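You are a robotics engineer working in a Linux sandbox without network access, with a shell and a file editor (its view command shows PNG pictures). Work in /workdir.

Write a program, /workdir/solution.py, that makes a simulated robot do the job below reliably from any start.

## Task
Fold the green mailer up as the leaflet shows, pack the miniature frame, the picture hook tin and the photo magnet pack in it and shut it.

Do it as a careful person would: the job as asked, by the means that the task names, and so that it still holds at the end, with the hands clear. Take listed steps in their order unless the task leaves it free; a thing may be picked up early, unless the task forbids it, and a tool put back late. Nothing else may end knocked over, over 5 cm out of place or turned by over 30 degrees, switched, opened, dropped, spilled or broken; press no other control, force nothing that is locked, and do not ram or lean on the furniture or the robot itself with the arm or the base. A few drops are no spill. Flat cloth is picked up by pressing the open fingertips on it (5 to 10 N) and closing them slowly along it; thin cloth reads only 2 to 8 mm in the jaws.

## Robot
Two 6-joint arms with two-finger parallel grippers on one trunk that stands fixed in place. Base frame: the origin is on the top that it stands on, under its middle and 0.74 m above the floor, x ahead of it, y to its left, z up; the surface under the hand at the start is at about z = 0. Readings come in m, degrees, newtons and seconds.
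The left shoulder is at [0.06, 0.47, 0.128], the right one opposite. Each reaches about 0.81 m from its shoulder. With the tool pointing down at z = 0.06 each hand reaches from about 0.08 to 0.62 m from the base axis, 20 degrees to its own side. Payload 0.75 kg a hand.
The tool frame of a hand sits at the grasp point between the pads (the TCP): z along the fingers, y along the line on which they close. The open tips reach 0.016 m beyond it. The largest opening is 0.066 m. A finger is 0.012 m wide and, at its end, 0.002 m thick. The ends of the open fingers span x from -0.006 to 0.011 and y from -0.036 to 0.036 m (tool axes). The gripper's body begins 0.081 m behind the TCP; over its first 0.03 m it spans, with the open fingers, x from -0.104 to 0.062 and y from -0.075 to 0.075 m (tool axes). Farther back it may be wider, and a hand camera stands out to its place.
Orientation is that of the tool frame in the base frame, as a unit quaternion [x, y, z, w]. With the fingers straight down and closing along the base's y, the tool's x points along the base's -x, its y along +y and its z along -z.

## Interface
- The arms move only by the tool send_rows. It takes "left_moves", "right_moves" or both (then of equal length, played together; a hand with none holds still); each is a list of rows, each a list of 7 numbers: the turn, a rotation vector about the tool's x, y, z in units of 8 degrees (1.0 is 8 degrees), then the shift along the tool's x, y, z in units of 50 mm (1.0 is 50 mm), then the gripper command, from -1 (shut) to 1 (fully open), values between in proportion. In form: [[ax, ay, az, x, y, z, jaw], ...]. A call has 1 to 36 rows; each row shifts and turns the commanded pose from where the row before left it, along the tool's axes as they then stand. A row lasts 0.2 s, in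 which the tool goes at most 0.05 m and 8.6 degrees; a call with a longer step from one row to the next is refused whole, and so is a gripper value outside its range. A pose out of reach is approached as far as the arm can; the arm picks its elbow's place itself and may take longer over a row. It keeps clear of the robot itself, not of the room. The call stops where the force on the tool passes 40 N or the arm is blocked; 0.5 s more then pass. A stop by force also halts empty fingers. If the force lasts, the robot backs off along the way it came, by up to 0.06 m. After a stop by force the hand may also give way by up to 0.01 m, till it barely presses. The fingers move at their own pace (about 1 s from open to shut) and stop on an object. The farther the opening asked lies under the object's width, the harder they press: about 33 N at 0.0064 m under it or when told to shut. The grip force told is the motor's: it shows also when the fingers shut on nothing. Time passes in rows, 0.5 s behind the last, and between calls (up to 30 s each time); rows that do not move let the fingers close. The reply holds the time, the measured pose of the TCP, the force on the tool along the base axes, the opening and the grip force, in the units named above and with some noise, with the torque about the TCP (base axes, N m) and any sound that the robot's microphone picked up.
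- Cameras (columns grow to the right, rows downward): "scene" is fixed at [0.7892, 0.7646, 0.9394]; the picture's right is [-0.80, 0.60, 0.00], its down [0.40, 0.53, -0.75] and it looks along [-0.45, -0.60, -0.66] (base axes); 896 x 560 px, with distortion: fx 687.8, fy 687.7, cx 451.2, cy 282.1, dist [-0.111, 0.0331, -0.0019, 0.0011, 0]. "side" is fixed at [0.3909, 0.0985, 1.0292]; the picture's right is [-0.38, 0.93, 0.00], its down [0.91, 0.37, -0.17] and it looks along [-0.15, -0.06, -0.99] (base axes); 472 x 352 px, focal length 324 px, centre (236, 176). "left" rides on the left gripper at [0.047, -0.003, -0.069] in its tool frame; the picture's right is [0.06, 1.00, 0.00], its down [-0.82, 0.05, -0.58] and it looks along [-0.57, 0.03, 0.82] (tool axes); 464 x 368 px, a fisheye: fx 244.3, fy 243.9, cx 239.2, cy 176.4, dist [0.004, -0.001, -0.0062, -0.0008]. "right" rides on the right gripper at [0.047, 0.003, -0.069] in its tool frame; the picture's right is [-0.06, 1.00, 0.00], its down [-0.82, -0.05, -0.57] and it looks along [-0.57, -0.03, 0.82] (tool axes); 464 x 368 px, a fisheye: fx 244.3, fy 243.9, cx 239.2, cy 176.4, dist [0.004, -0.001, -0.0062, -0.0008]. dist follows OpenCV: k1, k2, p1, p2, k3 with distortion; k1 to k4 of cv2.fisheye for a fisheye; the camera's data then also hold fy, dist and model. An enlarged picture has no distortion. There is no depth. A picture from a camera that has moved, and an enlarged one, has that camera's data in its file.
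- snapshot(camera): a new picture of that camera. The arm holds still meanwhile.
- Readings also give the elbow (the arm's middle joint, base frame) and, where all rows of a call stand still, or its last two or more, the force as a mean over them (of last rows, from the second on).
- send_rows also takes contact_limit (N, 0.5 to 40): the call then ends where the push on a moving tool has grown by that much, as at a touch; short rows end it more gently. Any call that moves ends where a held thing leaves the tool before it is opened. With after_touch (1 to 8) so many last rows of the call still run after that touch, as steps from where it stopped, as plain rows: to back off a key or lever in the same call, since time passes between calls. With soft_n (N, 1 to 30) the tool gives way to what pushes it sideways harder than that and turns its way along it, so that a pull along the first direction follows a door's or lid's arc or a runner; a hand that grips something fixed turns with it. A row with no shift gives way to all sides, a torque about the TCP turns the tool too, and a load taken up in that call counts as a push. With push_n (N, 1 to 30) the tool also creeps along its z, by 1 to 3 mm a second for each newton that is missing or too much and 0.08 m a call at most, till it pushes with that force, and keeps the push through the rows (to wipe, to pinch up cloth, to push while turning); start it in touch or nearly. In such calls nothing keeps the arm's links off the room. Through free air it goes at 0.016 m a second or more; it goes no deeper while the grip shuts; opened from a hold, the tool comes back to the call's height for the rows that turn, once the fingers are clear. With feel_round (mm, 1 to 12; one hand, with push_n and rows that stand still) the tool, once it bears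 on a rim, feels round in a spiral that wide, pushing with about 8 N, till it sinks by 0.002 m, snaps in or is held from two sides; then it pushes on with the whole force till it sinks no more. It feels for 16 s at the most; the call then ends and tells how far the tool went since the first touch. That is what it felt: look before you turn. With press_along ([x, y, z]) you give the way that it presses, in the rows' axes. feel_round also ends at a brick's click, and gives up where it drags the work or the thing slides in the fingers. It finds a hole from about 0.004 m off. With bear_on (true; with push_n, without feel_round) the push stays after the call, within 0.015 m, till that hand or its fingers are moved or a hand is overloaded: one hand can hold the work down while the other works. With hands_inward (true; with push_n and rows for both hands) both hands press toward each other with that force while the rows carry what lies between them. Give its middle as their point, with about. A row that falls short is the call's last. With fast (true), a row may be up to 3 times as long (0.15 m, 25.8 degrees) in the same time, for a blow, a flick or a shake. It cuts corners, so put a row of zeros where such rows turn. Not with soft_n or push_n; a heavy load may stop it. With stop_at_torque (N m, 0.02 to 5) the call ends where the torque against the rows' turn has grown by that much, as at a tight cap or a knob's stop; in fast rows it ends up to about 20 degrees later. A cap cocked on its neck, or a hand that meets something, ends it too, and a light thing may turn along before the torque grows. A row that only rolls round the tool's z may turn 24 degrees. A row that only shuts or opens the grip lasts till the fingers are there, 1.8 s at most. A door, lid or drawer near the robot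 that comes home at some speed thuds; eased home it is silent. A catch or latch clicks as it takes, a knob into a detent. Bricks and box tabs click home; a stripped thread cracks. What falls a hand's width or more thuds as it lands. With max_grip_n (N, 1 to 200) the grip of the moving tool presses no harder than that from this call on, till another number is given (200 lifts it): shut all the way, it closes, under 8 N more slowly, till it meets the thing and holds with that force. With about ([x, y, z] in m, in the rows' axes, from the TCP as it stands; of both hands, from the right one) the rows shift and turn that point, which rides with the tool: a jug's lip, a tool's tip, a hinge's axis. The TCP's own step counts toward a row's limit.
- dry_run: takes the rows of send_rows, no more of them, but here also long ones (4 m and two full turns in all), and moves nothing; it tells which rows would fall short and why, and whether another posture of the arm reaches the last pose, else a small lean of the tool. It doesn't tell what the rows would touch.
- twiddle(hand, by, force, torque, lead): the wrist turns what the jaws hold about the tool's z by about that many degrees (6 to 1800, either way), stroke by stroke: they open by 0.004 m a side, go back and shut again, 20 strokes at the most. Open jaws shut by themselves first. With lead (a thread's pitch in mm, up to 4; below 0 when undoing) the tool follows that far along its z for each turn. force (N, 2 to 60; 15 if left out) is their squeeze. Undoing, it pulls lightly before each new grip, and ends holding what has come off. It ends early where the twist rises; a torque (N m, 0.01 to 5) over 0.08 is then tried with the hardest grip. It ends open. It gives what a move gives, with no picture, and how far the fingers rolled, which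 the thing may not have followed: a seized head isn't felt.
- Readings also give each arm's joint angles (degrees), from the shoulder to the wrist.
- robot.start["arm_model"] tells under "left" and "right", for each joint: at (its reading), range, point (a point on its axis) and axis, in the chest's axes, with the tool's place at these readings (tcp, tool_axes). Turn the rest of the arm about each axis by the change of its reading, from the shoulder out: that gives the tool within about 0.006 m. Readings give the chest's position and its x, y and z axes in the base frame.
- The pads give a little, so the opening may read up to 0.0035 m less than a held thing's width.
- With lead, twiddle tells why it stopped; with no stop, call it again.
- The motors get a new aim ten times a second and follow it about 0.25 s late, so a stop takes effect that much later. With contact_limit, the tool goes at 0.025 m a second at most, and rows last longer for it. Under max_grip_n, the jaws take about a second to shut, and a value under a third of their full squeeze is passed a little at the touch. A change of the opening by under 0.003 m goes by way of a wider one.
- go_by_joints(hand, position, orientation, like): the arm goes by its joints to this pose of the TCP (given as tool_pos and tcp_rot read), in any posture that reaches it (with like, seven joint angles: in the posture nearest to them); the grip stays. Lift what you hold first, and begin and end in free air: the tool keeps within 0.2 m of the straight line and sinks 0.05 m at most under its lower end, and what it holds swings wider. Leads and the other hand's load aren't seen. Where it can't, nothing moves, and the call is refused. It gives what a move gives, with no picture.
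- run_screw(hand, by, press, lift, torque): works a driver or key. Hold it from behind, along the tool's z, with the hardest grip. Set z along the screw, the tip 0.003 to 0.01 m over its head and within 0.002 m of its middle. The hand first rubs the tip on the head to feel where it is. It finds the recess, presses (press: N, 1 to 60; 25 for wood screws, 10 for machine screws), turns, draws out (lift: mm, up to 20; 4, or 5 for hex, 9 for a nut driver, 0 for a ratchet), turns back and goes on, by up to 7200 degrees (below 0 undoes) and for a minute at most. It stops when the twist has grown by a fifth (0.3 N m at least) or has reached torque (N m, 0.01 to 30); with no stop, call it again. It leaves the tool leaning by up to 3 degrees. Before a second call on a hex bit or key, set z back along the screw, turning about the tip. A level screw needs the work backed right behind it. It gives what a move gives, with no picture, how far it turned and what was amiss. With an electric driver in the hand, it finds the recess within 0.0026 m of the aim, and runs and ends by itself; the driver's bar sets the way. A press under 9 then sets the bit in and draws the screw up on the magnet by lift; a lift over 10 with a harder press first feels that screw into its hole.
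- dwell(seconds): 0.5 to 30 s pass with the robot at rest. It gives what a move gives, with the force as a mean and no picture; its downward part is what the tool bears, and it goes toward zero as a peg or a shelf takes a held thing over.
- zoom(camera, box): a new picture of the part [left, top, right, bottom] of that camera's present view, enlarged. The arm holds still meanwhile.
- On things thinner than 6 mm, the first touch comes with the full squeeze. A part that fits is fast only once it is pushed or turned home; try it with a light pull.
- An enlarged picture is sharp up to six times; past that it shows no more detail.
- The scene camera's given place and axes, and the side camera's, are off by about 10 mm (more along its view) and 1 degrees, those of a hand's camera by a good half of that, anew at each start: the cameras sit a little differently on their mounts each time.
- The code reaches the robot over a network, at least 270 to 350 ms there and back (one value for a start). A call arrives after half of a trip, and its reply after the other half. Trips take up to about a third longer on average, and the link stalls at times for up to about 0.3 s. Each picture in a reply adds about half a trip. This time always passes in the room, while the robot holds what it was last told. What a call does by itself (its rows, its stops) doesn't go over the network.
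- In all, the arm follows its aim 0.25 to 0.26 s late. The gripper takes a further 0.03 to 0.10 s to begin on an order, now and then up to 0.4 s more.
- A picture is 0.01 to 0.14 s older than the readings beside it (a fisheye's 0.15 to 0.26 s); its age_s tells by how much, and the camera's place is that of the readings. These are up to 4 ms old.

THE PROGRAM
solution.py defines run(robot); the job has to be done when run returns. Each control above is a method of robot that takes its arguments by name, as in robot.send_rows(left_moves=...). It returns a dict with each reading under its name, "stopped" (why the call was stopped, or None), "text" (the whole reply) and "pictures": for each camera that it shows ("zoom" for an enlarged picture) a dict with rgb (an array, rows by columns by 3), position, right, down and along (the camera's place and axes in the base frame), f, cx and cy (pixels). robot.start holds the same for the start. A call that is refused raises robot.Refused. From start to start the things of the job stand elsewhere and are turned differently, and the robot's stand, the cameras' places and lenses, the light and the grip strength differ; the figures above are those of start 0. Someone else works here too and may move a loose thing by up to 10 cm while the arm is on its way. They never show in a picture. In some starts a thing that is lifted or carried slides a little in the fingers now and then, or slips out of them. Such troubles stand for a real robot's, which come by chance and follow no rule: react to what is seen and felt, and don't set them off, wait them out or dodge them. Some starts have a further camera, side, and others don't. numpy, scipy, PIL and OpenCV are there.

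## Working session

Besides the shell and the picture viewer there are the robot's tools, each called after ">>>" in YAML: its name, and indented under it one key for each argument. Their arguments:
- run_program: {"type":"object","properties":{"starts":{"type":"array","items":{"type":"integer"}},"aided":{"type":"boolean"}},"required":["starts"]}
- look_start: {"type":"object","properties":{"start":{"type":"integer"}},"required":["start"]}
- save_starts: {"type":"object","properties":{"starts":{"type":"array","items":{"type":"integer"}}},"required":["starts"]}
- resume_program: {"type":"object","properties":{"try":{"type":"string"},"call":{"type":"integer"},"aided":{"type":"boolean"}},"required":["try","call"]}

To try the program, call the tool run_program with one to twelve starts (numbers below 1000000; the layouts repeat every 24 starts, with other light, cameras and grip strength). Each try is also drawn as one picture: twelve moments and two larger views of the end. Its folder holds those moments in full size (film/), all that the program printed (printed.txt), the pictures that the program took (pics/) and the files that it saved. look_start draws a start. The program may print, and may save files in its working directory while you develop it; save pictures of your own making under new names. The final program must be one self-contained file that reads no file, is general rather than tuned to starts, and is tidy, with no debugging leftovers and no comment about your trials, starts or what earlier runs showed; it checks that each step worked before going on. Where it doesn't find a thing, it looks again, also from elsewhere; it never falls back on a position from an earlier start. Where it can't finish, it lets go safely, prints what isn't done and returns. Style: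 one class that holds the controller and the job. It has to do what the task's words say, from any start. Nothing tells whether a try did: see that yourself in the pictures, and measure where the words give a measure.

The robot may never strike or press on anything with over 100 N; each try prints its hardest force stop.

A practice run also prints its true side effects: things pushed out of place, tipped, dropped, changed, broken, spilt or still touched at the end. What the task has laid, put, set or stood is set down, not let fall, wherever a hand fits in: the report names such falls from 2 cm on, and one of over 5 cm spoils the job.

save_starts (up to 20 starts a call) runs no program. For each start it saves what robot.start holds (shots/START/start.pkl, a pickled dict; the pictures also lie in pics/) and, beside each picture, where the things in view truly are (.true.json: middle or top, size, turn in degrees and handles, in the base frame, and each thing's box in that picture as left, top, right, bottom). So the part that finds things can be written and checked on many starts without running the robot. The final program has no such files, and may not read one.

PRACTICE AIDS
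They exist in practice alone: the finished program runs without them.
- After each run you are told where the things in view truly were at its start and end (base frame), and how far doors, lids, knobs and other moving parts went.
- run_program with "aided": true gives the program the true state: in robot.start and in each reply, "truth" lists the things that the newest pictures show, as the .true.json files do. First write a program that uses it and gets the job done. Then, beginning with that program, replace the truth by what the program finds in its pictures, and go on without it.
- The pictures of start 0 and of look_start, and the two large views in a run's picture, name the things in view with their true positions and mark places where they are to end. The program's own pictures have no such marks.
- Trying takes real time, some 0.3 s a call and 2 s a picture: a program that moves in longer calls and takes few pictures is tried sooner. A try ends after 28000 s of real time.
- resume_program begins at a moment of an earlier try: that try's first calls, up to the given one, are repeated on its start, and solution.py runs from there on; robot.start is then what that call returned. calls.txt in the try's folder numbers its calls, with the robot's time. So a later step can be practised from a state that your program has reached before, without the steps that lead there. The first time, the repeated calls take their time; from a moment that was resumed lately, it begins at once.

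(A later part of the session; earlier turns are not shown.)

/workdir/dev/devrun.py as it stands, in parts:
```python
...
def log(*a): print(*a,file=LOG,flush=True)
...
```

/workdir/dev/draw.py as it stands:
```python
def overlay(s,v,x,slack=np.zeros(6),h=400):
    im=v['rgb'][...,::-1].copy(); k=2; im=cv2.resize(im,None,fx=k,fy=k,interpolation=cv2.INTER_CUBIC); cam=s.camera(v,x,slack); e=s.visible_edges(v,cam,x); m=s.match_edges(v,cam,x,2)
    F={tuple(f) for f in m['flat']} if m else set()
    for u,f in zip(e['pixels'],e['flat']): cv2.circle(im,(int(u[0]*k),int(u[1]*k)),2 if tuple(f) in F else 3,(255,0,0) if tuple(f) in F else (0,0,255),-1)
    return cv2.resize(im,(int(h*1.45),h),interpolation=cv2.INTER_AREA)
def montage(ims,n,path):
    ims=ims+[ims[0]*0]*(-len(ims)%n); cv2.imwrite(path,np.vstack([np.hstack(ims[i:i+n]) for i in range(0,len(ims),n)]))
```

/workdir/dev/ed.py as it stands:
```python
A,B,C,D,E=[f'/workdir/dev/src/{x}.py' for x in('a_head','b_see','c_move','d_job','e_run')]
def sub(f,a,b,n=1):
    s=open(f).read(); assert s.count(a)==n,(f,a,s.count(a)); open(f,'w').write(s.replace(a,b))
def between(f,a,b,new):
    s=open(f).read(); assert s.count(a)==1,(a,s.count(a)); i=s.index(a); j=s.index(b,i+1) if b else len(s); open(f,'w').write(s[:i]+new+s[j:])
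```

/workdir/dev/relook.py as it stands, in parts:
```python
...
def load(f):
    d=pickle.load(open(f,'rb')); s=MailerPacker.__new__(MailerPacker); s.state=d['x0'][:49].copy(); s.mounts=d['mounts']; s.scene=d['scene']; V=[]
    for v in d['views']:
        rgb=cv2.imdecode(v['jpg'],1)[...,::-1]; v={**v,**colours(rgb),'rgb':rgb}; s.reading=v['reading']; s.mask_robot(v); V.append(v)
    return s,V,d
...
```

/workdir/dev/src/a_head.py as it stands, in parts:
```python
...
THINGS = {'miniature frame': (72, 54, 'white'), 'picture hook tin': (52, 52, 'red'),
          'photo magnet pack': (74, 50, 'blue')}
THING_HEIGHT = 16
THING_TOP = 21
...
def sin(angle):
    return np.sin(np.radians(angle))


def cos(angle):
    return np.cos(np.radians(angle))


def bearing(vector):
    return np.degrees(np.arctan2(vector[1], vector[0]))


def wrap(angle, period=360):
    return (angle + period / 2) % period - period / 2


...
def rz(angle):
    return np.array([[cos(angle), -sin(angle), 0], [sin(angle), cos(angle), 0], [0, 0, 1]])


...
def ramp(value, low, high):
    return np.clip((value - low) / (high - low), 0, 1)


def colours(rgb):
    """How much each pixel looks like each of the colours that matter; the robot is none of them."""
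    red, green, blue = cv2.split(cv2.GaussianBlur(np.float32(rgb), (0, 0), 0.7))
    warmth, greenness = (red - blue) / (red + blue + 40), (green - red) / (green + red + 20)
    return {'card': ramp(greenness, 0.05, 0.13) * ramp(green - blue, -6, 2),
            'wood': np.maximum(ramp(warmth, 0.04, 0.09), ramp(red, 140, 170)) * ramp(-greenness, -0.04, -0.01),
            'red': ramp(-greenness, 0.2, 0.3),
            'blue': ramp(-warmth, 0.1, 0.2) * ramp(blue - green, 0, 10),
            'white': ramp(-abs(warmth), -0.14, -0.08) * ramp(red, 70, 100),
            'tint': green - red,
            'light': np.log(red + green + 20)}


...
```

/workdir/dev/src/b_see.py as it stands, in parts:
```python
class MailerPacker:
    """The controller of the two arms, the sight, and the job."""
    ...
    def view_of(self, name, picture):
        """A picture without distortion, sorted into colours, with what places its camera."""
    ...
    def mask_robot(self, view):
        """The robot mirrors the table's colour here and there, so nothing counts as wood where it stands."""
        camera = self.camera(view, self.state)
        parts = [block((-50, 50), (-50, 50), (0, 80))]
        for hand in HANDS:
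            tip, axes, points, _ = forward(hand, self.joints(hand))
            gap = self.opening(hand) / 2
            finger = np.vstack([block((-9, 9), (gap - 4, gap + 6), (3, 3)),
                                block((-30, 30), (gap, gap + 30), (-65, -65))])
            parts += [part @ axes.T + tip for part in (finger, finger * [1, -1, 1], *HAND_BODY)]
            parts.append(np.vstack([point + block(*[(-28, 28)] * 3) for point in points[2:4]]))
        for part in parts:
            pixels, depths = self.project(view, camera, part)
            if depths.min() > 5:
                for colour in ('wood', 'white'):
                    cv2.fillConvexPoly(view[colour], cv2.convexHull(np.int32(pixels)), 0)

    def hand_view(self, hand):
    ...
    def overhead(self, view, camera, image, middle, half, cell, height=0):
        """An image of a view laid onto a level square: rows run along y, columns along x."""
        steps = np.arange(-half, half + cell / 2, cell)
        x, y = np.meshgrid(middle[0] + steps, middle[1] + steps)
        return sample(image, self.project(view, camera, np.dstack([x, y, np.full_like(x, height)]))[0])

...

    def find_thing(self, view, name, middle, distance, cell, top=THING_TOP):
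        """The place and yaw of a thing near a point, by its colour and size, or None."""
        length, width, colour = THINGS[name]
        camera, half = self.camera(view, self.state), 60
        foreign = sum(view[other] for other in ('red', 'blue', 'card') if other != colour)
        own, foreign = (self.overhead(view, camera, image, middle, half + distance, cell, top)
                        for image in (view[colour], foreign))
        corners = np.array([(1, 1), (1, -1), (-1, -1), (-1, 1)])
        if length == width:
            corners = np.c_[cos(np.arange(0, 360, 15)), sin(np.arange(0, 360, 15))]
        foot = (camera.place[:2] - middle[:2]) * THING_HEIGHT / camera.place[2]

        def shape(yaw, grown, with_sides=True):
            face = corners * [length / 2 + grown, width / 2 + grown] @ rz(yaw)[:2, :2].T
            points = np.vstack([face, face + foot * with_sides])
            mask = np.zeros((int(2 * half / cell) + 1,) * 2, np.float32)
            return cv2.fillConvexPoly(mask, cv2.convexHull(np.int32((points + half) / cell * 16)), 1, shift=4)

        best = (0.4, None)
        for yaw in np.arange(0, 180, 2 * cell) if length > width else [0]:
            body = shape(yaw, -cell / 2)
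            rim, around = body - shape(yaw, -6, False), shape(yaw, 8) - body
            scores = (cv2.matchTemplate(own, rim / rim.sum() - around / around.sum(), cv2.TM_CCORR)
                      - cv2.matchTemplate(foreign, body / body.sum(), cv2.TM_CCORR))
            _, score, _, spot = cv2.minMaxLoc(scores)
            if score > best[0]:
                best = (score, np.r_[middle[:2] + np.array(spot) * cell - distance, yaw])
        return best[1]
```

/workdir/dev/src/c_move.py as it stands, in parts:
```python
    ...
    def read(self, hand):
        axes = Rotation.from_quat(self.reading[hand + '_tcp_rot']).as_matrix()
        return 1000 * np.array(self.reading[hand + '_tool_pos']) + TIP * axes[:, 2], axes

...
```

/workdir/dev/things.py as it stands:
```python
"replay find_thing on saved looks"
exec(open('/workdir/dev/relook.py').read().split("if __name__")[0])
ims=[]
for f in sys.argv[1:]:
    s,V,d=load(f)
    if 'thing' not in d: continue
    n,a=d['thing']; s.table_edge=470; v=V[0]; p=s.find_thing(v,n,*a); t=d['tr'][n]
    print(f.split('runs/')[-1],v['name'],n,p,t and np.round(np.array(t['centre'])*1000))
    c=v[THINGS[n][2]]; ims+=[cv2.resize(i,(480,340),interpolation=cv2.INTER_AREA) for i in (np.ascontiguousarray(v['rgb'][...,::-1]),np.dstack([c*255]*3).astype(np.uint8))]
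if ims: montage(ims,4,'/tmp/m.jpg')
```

View /tmp/m.jpg

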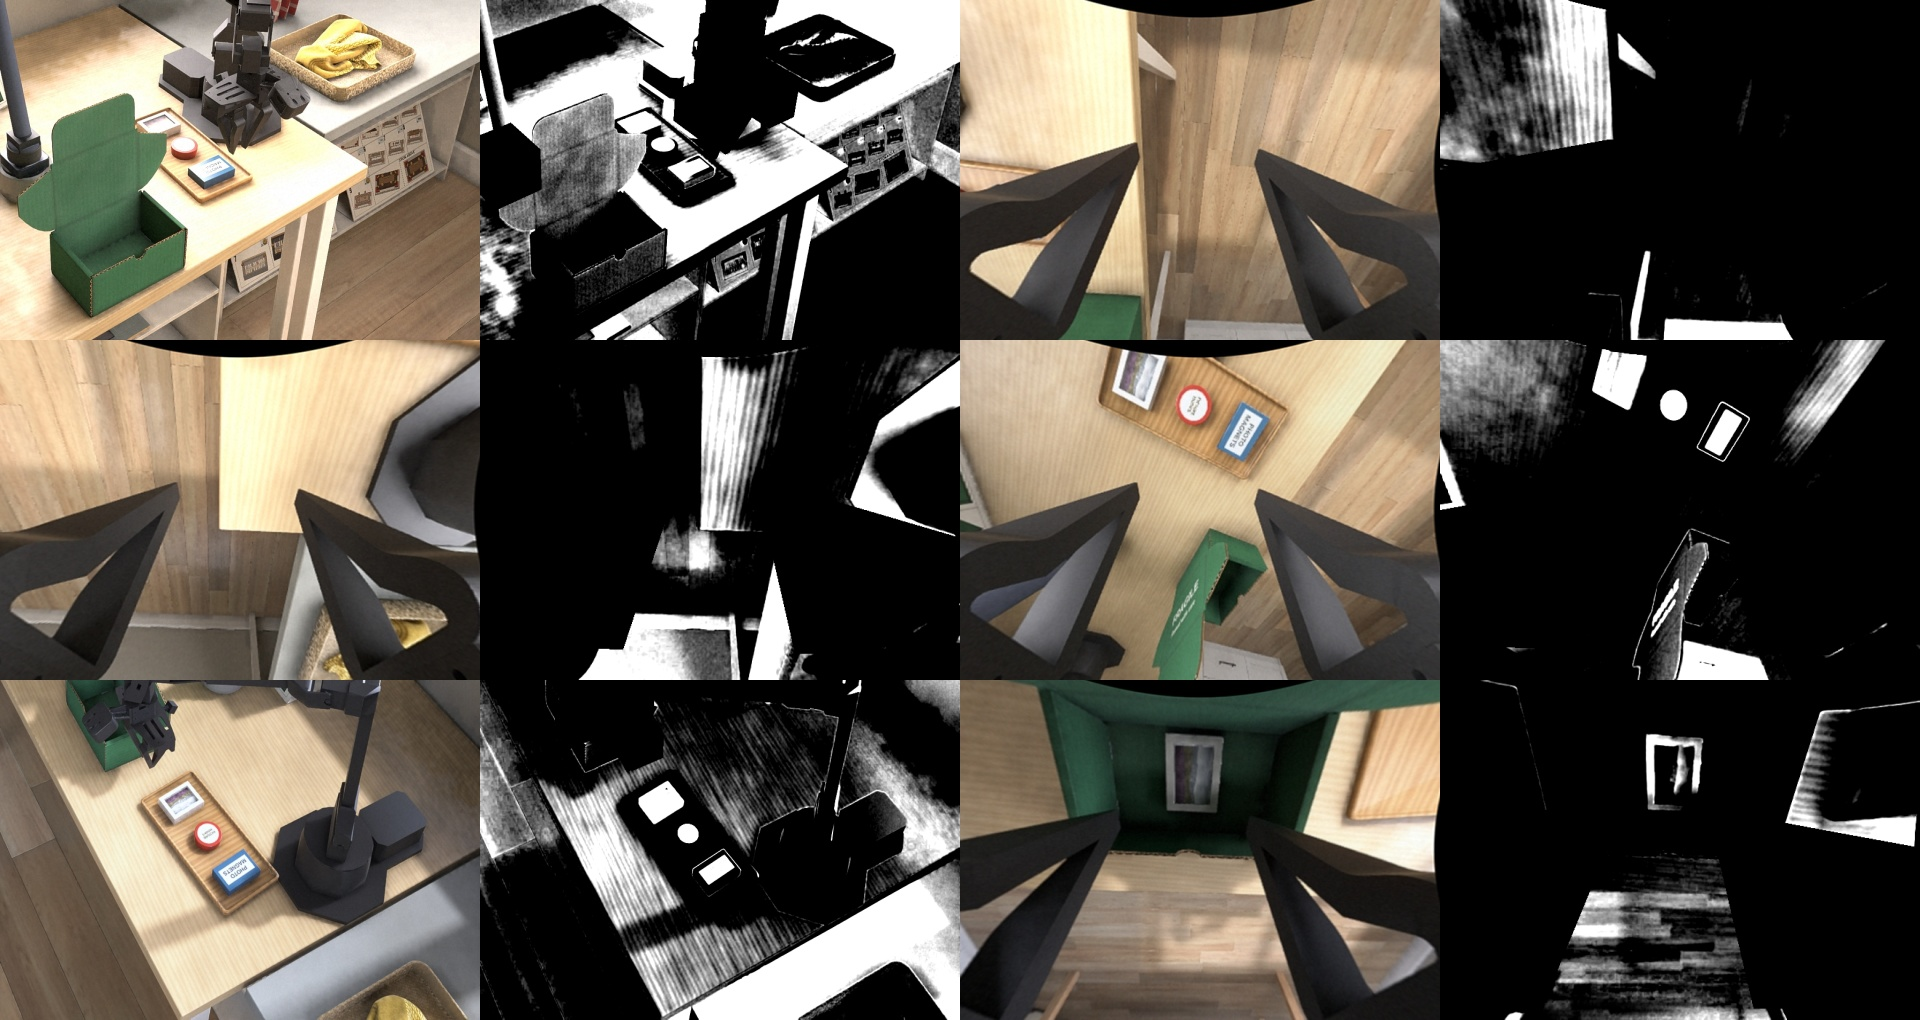

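```bash
cd /workdir && python3 - <<'E'
exec(open('/workdir/dev/ed.py').read())
sub(A,"""            'white': ramp(-abs(warmth), -0.14, -0.08) * ramp(red, 70, 100),
""","""            'white': 3 * np.log(np.min([red, green, blue], axis=0) + 20),
""")
sub(B,"""                for colour in ('wood', 'white'):
                    cv2.fillConvexPoly(view[colour], cv2.convexHull(np.int32(pixels)), 0)
""","""                cv2.fillConvexPoly(view['wood'], cv2.convexHull(np.int32(pixels)), 0)
""")
between(B,"    def find_thing(",None,'''    def find_thing(self, view, name, middle, distance, cell, top=THING_TOP):
        """The place and yaw of a thing near a point, or None: its rim has to stand out on all four sides."""
        length, width, colour = THINGS[name]
        camera, half = self.camera(view, self.state), 60
        image = self.overhead(view, camera, view[colour], middle, half + distance, cell, top)
        corners = np.array([(1, 1), (1, -1), (-1, -1), (-1, 1)])
        if length == width:
            corners = np.c_[cos(np.arange(0, 360, 15)), sin(np.arange(0, 360, 15))]
        foot = (camera.place[:2] - middle[:2]) * THING_HEIGHT / camera.place[2]
        steps = np.arange(-half, half + 1, cell)
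        bearings = bearing(np.meshgrid(steps, steps))

        def shape(yaw, grown, with_sides=False):
            face = corners * [length / 2 + grown, width / 2 + grown] @ rz(yaw)[:2, :2].T
            hull = cv2.convexHull(np.int32((np.vstack([face, face + foot * with_sides]) + half) / cell * 16))
            return cv2.fillConvexPoly(np.zeros(bearings.shape, np.float32), hull, 1, shift=4)

        def contrast(part, other):
            return cv2.matchTemplate(image, part / part.sum() - other / other.sum(), cv2.TM_CCORR)

        best = (0.45, None)
        for yaw in np.arange(0, 180, 2 * cell) if length > width else [0]:
            rim, around = shape(yaw, -cell / 2) - shape(yaw, -6), shape(yaw, 7, True) - shape(yaw, 0, True)
            sides = [abs(wrap(bearings - yaw - way)) < 45 for way in (0, 90, 180, 270)]
            contrasts = [contrast(rim * side, around * side) for side in sides]
            if colour == 'white':
                contrasts += [2 * contrast(rim * side, shape(yaw, -8) * side) for side in sides]
            scores = np.minimum(np.min(contrasts, axis=0) * 2, np.mean(contrasts, axis=0))
            _, score, _, spot = cv2.minMaxLoc(scores)
            if score > best[0]:
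                best = (score, np.r_[middle[:2] + np.array(spot) * cell - distance, yaw])
        self.score = best[0]  #DEV
        return best[1]
''')
E
sed -i "s|n,p,t and|n,p,round(s.score,2),t and|" dev/things.py
python3 dev/things.py $(grep -l . /dev/null; for s in 5 7; do grep -o '^T[0-9]*' runs/070_start$s/log.txt | sed "s|T\(.*\)|runs/070_start$s/look0\1.pkl|"; done)
cat > dev/things0.py <<'E'
"find_thing on the start pictures"
exec(open('/workdir/dev/relook.py').read().split("if __name__")[0])
import json
class R: pass
for st in range(24):
    r=R(); r.start=pickle.load(open(f'/workdir/shots/{st}/start.pkl','rb')); s=MailerPacker(r)
    T={t['name']:t for f in glob.glob(f'/workdir/shots/{st}/pics/*.true.json') for t in json.load(open(f))['things']}; o=[]
    for c in('scene','left'):
        v=s.view_of(c,r.start['pictures'][c]); o.append(c)
        for n in THINGS:
            t0=time.time(); p=s.find_thing(v,n,np.array([190,340.,0]),270,2)
            o.append('-' if p is None else f"{s.score:.1f}:{np.linalg.norm(p[:2]-np.array(T[n]['centre'][:2])*1000):.0f}/{wrap(p[2]-T[n]['yaw'],180)*('tin' not in n):.0f}")
    print(st,*o,round(time.time()-t0,1))
E
python3 dev/things0.py
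```

```text
0 scene 1.2:166/30 - 0.9:20/2 left - - 0.7:12/-6 0.3
1 scene 0.7:41/83 - 0.7:10/-1 left - - - 0.3
2 scene 0.5:357/-89 - 0.7:31/-1 left 1.0:35/79 0.9:19/-0 0.6:20/3 0.4
3 scene 0.7:201/-3 - - left - 0.7:18/-0 - 0.4
4 scene 0.7:249/5 - 0.5:26/1 left 0.6:373/69 - - 0.4
5 scene 0.9:407/38 - - left - - - 0.3
6 scene 1.4:40/-1 - 0.7:50/-1 left - - - 0.3
7 scene 0.5:29/-22 - 0.8:13/-2 left - - - 0.3
8 scene 0.6:30/0 - - left - - - 0.3
9 scene 0.9:377/-10 - 0.7:25/2 left 0.9:32/-58 0.9:25/0 0.6:28/2 0.2
10 scene - - - left 1.4:18/6 - - 0.2
11 scene 1.4:136/25 - - left - 0.8:21/0 - 0.4
12 scene 0.8:119/21 - 0.5:6/1 left - 0.7:22/0 0.9:22/1 0.4
13 scene 0.7:373/-28 - - left 0.5:206/60 - - 0.3
14 scene 1.3:68/1 - - left - - 0.5:17/-7 0.2
15 scene 2.1:8/0 - 0.9:9/0 left 0.7:188/84 0.7:11/0 0.7:9/0 0.3
16 scene 0.8:198/0 - - left - - - 0.3
17 scene 0.8:101/68 - - left - - 0.6:18/0 0.2
18 scene 1.6:13/-1 - 0.7:6/3 left 1.2:44/3 0.9:4/-0 0.8:5/-1 0.3
19 scene 0.6:41/47 - 0.6:21/-1 left 0.7:103/83 - 0.8:36/-5 0.2
20 scene 1.3:44/0 - 0.5:47/0 left - - - 0.3
21 scene - - - left - - - 0.3
22 scene 0.7:190/76 - - left - - - 0.4
23 scene 1.4:22/1 - 0.9:24/1 left 0.7:65/-87 - - 0.3Traceback (most recent call last):
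  File "/workdir/dev/things.py", line 5, in <module>
    s,V,d=load(f)
          ~~~~^^^
  File "<string>", line 7, in load
FileNotFoundError: [Errno 2] No such file or directory: 'runs/070_start5/look0.pkl'
```

```bash
cd /workdir && python3 - <<'E'
exec(open('/workdir/dev/relook.py').read().split("if __name__")[0])
import json
class R: pass
# overhead crops of the frame in start pictures and saved looks
rows=[]
def crop(s,v,c):
    cam=s.camera(v,s.state); return s.overhead(v,cam,np.ascontiguousarray(v['rgb'][...,::-1]),c,80,1,21)
ims=[]
for st in range(24):
    r=R(); r.start=pickle.load(open(f'/workdir/shots/{st}/start.pkl','rb')); s=MailerPacker(r)
    T={t['name']:t for f in glob.glob(f'/workdir/shots/{st}/pics/*.true.json') for t in json.load(open(f))['things']}
    c=np.array(T['miniature frame']['centre'])*1000
    for cam in ('scene','left'): ims.append(crop(s,s.view_of(cam,r.start['pictures'][cam]),c))
montage(ims,12,'/tmp/m.jpg')
E
```

```text
(no output)
```

View /tmp/m.jpg

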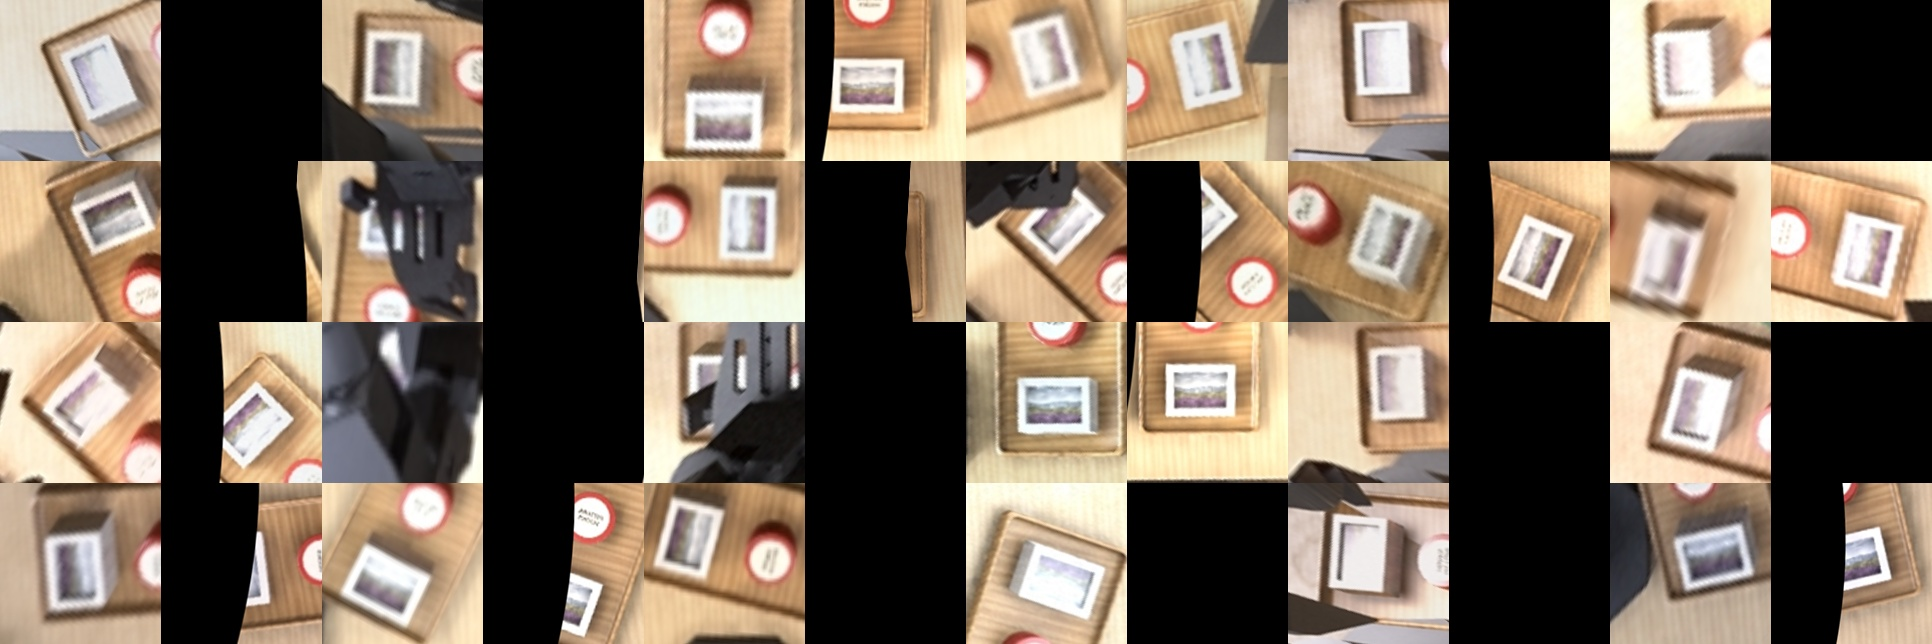

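```bash
cd /workdir && python3 - <<'E'
exec(open('/workdir/dev/ed.py').read())
sub(A,"""            'white': 3 * np.log(np.min([red, green, blue], axis=0) + 20),
""","""            'white': ramp(-warmth, -0.25, 0) * ramp(red, 50, 90) * ramp(-greenness, -0.1, -0.04),
""")
sub(B,"""                cv2.fillConvexPoly(view['wood'], cv2.convexHull(np.int32(pixels)), 0)
""","""                for colour in ('wood', 'white'):
                    cv2.fillConvexPoly(view[colour], cv2.convexHull(np.int32(pixels)), 0)
""")
between(B,"    def find_thing(",None,'''    def find_thing(self, view, name, middle, distance, cell, top=THING_TOP):
        """The place and yaw of a thing near a point, or None: its rim has to stand out on all four sides."""
        length, width, colour = THINGS[name]
        camera, half = self.camera(view, self.state), 60
        foreign = sum(view[other] for other in ('red', 'blue') if other != colour)
        own, foreign = (self.overhead(view, camera, image, middle, half + distance, cell, top)
                        for image in (view[colour], foreign))
        corners = np.array([(1, 1), (1, -1), (-1, -1), (-1, 1)])
        if length == width:
            corners = np.c_[cos(np.arange(0, 360, 15)), sin(np.arange(0, 360, 15))]
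        foot = (camera.place[:2] - middle[:2]) * THING_HEIGHT / camera.place[2]
        bearings = bearing(np.meshgrid(*[np.arange(-half, half + 1, cell)] * 2))
        on_table = middle[0] + np.arange(-distance, distance + 1, cell) < self.table_edge + 10

        def shape(yaw, grown, with_sides=True):
            face = corners * [length / 2 + grown, width / 2 + grown] @ rz(yaw)[:2, :2].T
            hull = cv2.convexHull(np.int32((np.vstack([face, face + foot * with_sides]) + half) / cell * 16))
            return cv2.fillConvexPoly(np.zeros(bearings.shape, np.float32), hull, 1, shift=4)

        def mean(image, part):
            return cv2.matchTemplate(image, part / part.sum(), cv2.TM_CCORR)

        best = (0.3, None)
        for yaw in np.arange(0, 180, 2 * cell) if length > width else [0]:
            body = shape(yaw, -cell / 2)
            rim, around = body - shape(yaw, -6, False), shape(yaw, 8) - body
            sides = [abs(wrap(bearings - yaw - way)) < 45 for way in (0, 90, 180, 270)]
            contrasts = [mean(own, rim * side) - mean(own, around * side) for side in sides]
            scores = np.minimum(2.5 * np.min(contrasts, axis=0), np.mean(contrasts, axis=0)) - 2 * mean(foreign, body)
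            _, score, _, spot = cv2.minMaxLoc(scores * on_table)
            if score > best[0]:
                best = (score, np.r_[middle[:2] + np.array(spot) * cell - distance, yaw])
        self.score = best[0]  #DEV
        return best[1]
''')
E
sed -i 's|s=MailerPacker(r)$|s=MailerPacker(r); s.table_edge=470|' dev/things0.py
python3 dev/things.py $(for s in 5 7; do grep -o '^T[0-9][0-9]*' runs/070_start$s/log.txt | sed "s|T\(.*\)|runs/070_start$s/look0\1.pkl|"; done); python3 dev/things0.py
```

```text
070_start5/look0348.pkl scene miniature frame [ 18. 318.  88.] 0.43 [ 17. 307.  13.]
070_start5/look0350.pkl left miniature frame None 0.3 [ 17. 307.  13.]
070_start5/look0352.pkl left miniature frame None 0.3 [ 17. 307.  13.]
070_start5/look0354.pkl left miniature frame None 0.3 [ 17. 307.  13.]
070_start5/look0356.pkl left miniature frame None 0.3 [ 17. 307.  13.]
070_start5/look0358.pkl left miniature frame [ 22. 308.  80.] 0.55 [ 17. 307.  13.]
070_start5/look0360.pkl left miniature frame [ 21. 305.  86.] 0.86 [ 17. 307.  13.]
070_start7/look0348.pkl scene miniature frame [244. 244.   8.] 0.78 [247. 238.  13.]
070_start7/look0350.pkl left miniature frame [244. 243.   6.] 0.85 [247. 238.  13.]
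070_start7/look0364.pkl left miniature frame [275.03548668  13.88346336   0.        ] 0.74 [277.  10.  11.]
070_start7/look0367.pkl scene picture hook tin [234. 328.   0.] 0.83 [238. 322.  13.]
070_start7/look0369.pkl left picture hook tin [232. 327.   0.] 0.78 [238. 322.  13.]
070_start7/look0383.pkl left picture hook tin [275.84436237  13.14309996   0.        ] 0.8 [279.   8.  27.]
070_start7/look0386.pkl scene photo magnet pack [226. 414.   8.] 0.74 [229. 407.  13.]
070_start7/look0388.pkl left photo magnet pack [221. 411.   6.] 0.78 [229. 407.  13.]
070_start7/look0402.pkl left photo magnet pack [276.02883545  17.0689537    0.        ] 0.91 [279.  12.  43.]
0 scene 0.4:16/-2 - 0.6:20/-2 left - - 0.5:12/-10 0.5
1 scene 0.5:17/-1 - 0.5:10/-1 left - - - 0.6
2 scene 0.6:41/-1 - 0.4:31/-1 left 0.6:20/-1 0.7:19/-0 0.5:20/3 0.5
3 scene 0.5:20/1 - - left 0.7:16/1 0.6:18/-0 - 0.5
4 scene 0.5:27/1 - 0.3:24/-3 left - - - 0.5
5 scene 0.4:11/2 - - left - - - 0.5
6 scene 0.6:41/-1 - 0.4:47/-1 left - - 0.4:10/3 0.5
7 scene 0.3:429/50 - 0.6:13/-2 left - - - 0.5
8 scene 0.6:25/0 - - left - - - 0.6
9 scene - 0.5:22/0 0.5:25/-2 left - 0.8:25/0 0.5:28/6 0.5
10 scene 0.6:18/2 - - left 0.7:17/2 - - 0.5
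11 scene 0.3:426/-27 - - left 0.7:23/1 0.6:21/0 - 0.5
12 scene 0.5:6/1 - 0.3:6/-3 left 0.6:24/-3 0.6:22/0 0.8:21/1 0.5
13 scene 0.4:225/36 - - left 0.4:238/56 - 0.4:6/0 0.6
14 scene 0.3:381/29 - - left 0.3:418/-47 - 0.4:17/9 0.8
15 scene 0.8:5/0 0.3:8/0 0.7:8/0 left 0.7:15/0 0.6:12/0 0.6:9/0 0.8
16 scene 0.5:36/0 - - left - - - 0.6
17 scene 0.5:12/0 - - left - - 0.6:19/0 0.8
18 scene 0.4:12/-1 - 0.4:8/3 left 0.4:352/-85 0.7:6/-0 0.6:5/-1 0.9
19 scene 0.5:29/3 - 0.4:23/-1 left - - 0.7:36/-5 0.7
20 scene 0.5:42/0 - 0.3:46/-8 left - - - 0.7
21 scene - - - left - - - 0.6
22 scene 0.5:17/84 - - left - - - 0.6
23 scene 0.5:23/1 - 0.5:24/1 left - - - 0.8
```

```bash
cd /workdir && sed -i 's/best = (0.3, None)/best = (0.42, None)/' dev/src/b_see.py && P=1 python3 dev/relook.py runs/070_start7/look04{38,62,68}.pkl
```

```text
070_start7/look0438.pkl fold_wing:1386 sl 309/7/77 [-5.   5.2 -0.4] lid:-2(-1) fe+:83(90) be+:82(90) w+:70(93) i+:101(96) fe-:82(90) be-:81(90) o-:74(90) t-:73(82) 0.4s
070_start7/look0462.pkl fold_wing:1386 sr 292/12/64 [-4.2  5.3  0.5] lid:0(-1) fe+:84(90) be+:80(90) i+:101(95) fe-:84(90) be-:82(90) w-:89(90) t-:74(83) 0.6s
070_start7/look0468.pkl shut:1406 slr 534/25/144 [-4.1  5.7 -0. ] fe+:84(90) be+:81(90) i+:101(95) fe-:84(90) be-:82(90) t-:74(83) 0.1s
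```

View /tmp/m.jpg

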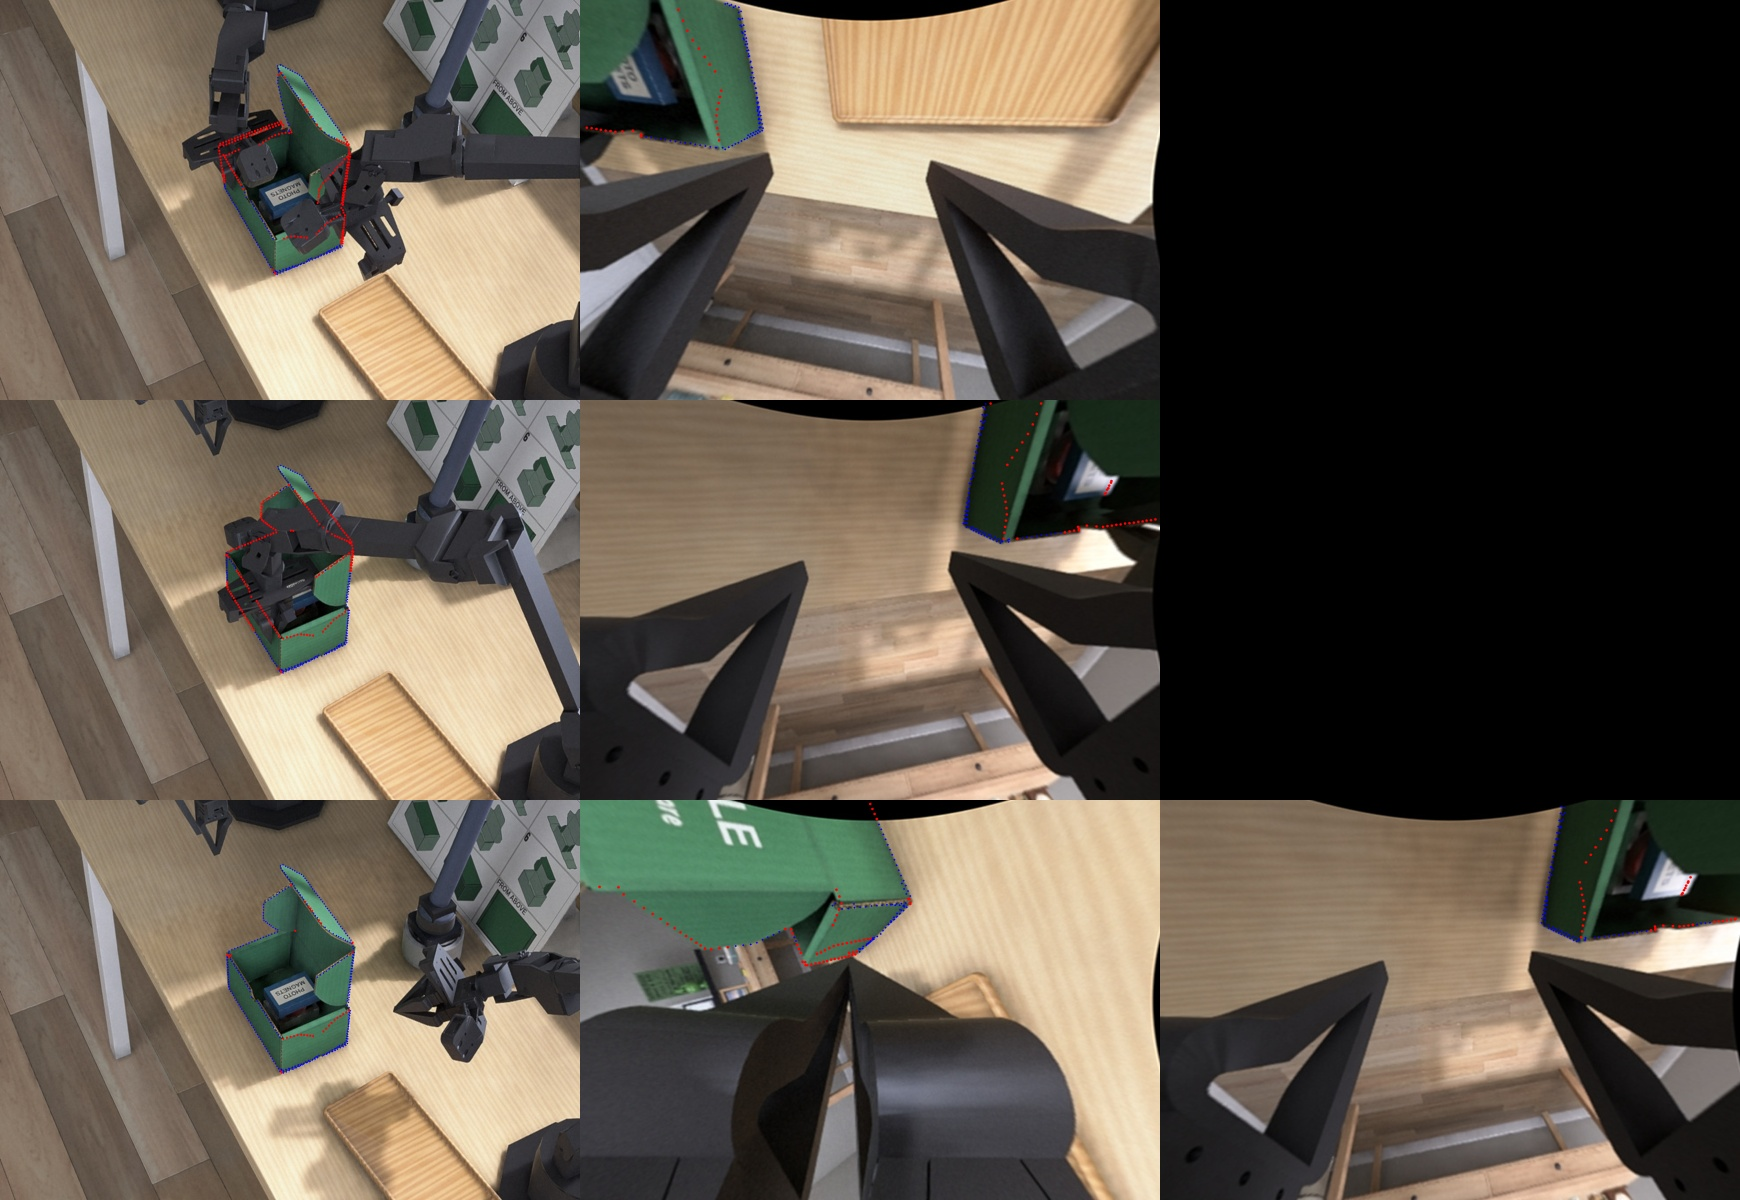

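```bash
cd /workdir && python3 - <<'E'
import pickle,numpy as np
for st in range(24):
    s=pickle.load(open(f'/workdir/shots/{st}/start.pkl','rb')); p=np.array(s['pictures']['scene']['position'])*1000; b=np.array([280,5,60])
    f=lambda z:(b+(p-b)*(z-60)/(p[2]-60))[:2].round()
    print(st,p.round(),round(s['pictures']['scene']['f']),'ray at 220/430:',f(220),f(430),'side' in s['pictures'])
E
grep -n -i -E "refused|found no way" -B3 -A3 runs/070_start5/log.txt | cut -c1-260 | head -20
```

```text
0 [789. 765. 939.] 688 ray at 220/430: [373. 143.] [494. 325.] True
1 [1020. 1159. 1164.] 688 ray at 220/430: [387. 172.] [528. 392.] True
2 [ 519. -529.  971.] 563 ray at 220/430: [322. -89.] [ 377. -212.] True
3 [ 834. -886. 1520.] 688 ray at 220/430: [341. -93.] [ 420. -221.] True
4 [598. 469. 920.] 688 ray at 220/430: [339.  91.] [417. 204.] True
5 [1074. -599.  876.] 688 ray at 220/430: [ 436. -113.] [ 640. -269.] True
6 [ 508. -628.  847.] 610 ray at 220/430: [ 326. -124.] [ 387. -292.] True
7 [ 825. 1045. 1321.] 688 ray at 220/430: [349. 137.] [440. 310.] True
8 [ 485. -477.  948.] 587 ray at 220/430: [317. -82.] [ 365. -196.] True
9 [ 701. -394.  874.] 594 ray at 220/430: [363. -73.] [ 471. -177.] True
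10 [1157. 1437. 1344.] 688 ray at 220/430: [389. 183.] [533. 418.] True
11 [ 1120. -1566.  1425.] 688 ray at 220/430: [ 378. -179.] [ 508. -421.] True
12 [ 886. -824.  904.] 688 ray at 220/430: [ 395. -152.] [ 546. -358.] True
13 [  446. -1252.  1247.] 688 ray at 220/430: [ 302. -164.] [ 332. -387.] True
14 [ 724. -428.  705.] 593 ray at 220/430: [ 390. -102.] [ 535. -243.] True
15 [ 880.  663. 1086.] 688 ray at 220/430: [374. 108.] [496. 242.] True
16 [1007.  769. 1339.] 688 ray at 220/430: [371. 101.] [490. 226.] True
17 [ 750. -448.  756.] 609 ray at 220/430: [388. -99.] [ 530. -236.] True
18 [ 722. -650.  609.] 559 ray at 220/430: [ 409. -186.] [ 578. -437.] True
19 [ 665. -697. 1189.] 688 ray at 220/430: [335. -94.] [ 406. -225.] True
20 [ 196. -633.  896.] 615 ray at 220/430: [ 264. -117.] [ 243. -277.] True
21 [-183. -748.  749.] 612 ray at 220/430: [ 173. -170.] [  32. -399.] True
22 [714. 591. 651.] 688 ray at 220/430: [397. 164.] [552. 372.] True
23 [ 564. -594.  821.] 604 ray at 220/430: [ 340. -121.] [ 418. -287.] True
212- m279 carry:1269 L[-76,215,5] e[-1,-1,0] F[8,-9,2] w8 box[273,3,-1]
213-MARK 8 279 t 499 cpu 20 real 20:22
214-== 8 the right ears
215:  REFUSED swing_wrist:829 a move was refused (it found no way there; nothing moved)
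216:TROUBLE RuntimeError('a move was refused (it found no way there; nothing moved)') ['<lambda>:1483', 'fold_ears:1187', 'swing_wrist:829', 'call:689']
217- m281 clear_hands:1450 L[12,93,6] e[1,3,1] F[5,-6,1] w22 box[274,0,-1]
218- m282 clear_hands:1450 R[-3,-357,153] e[0,0,0] F[-1,-1,0] w14 
219- m283 clear_hands:1456 L[17,192,150] e[-3,2,0] F[6,-7,1] w22 box[274,3,-1]
```

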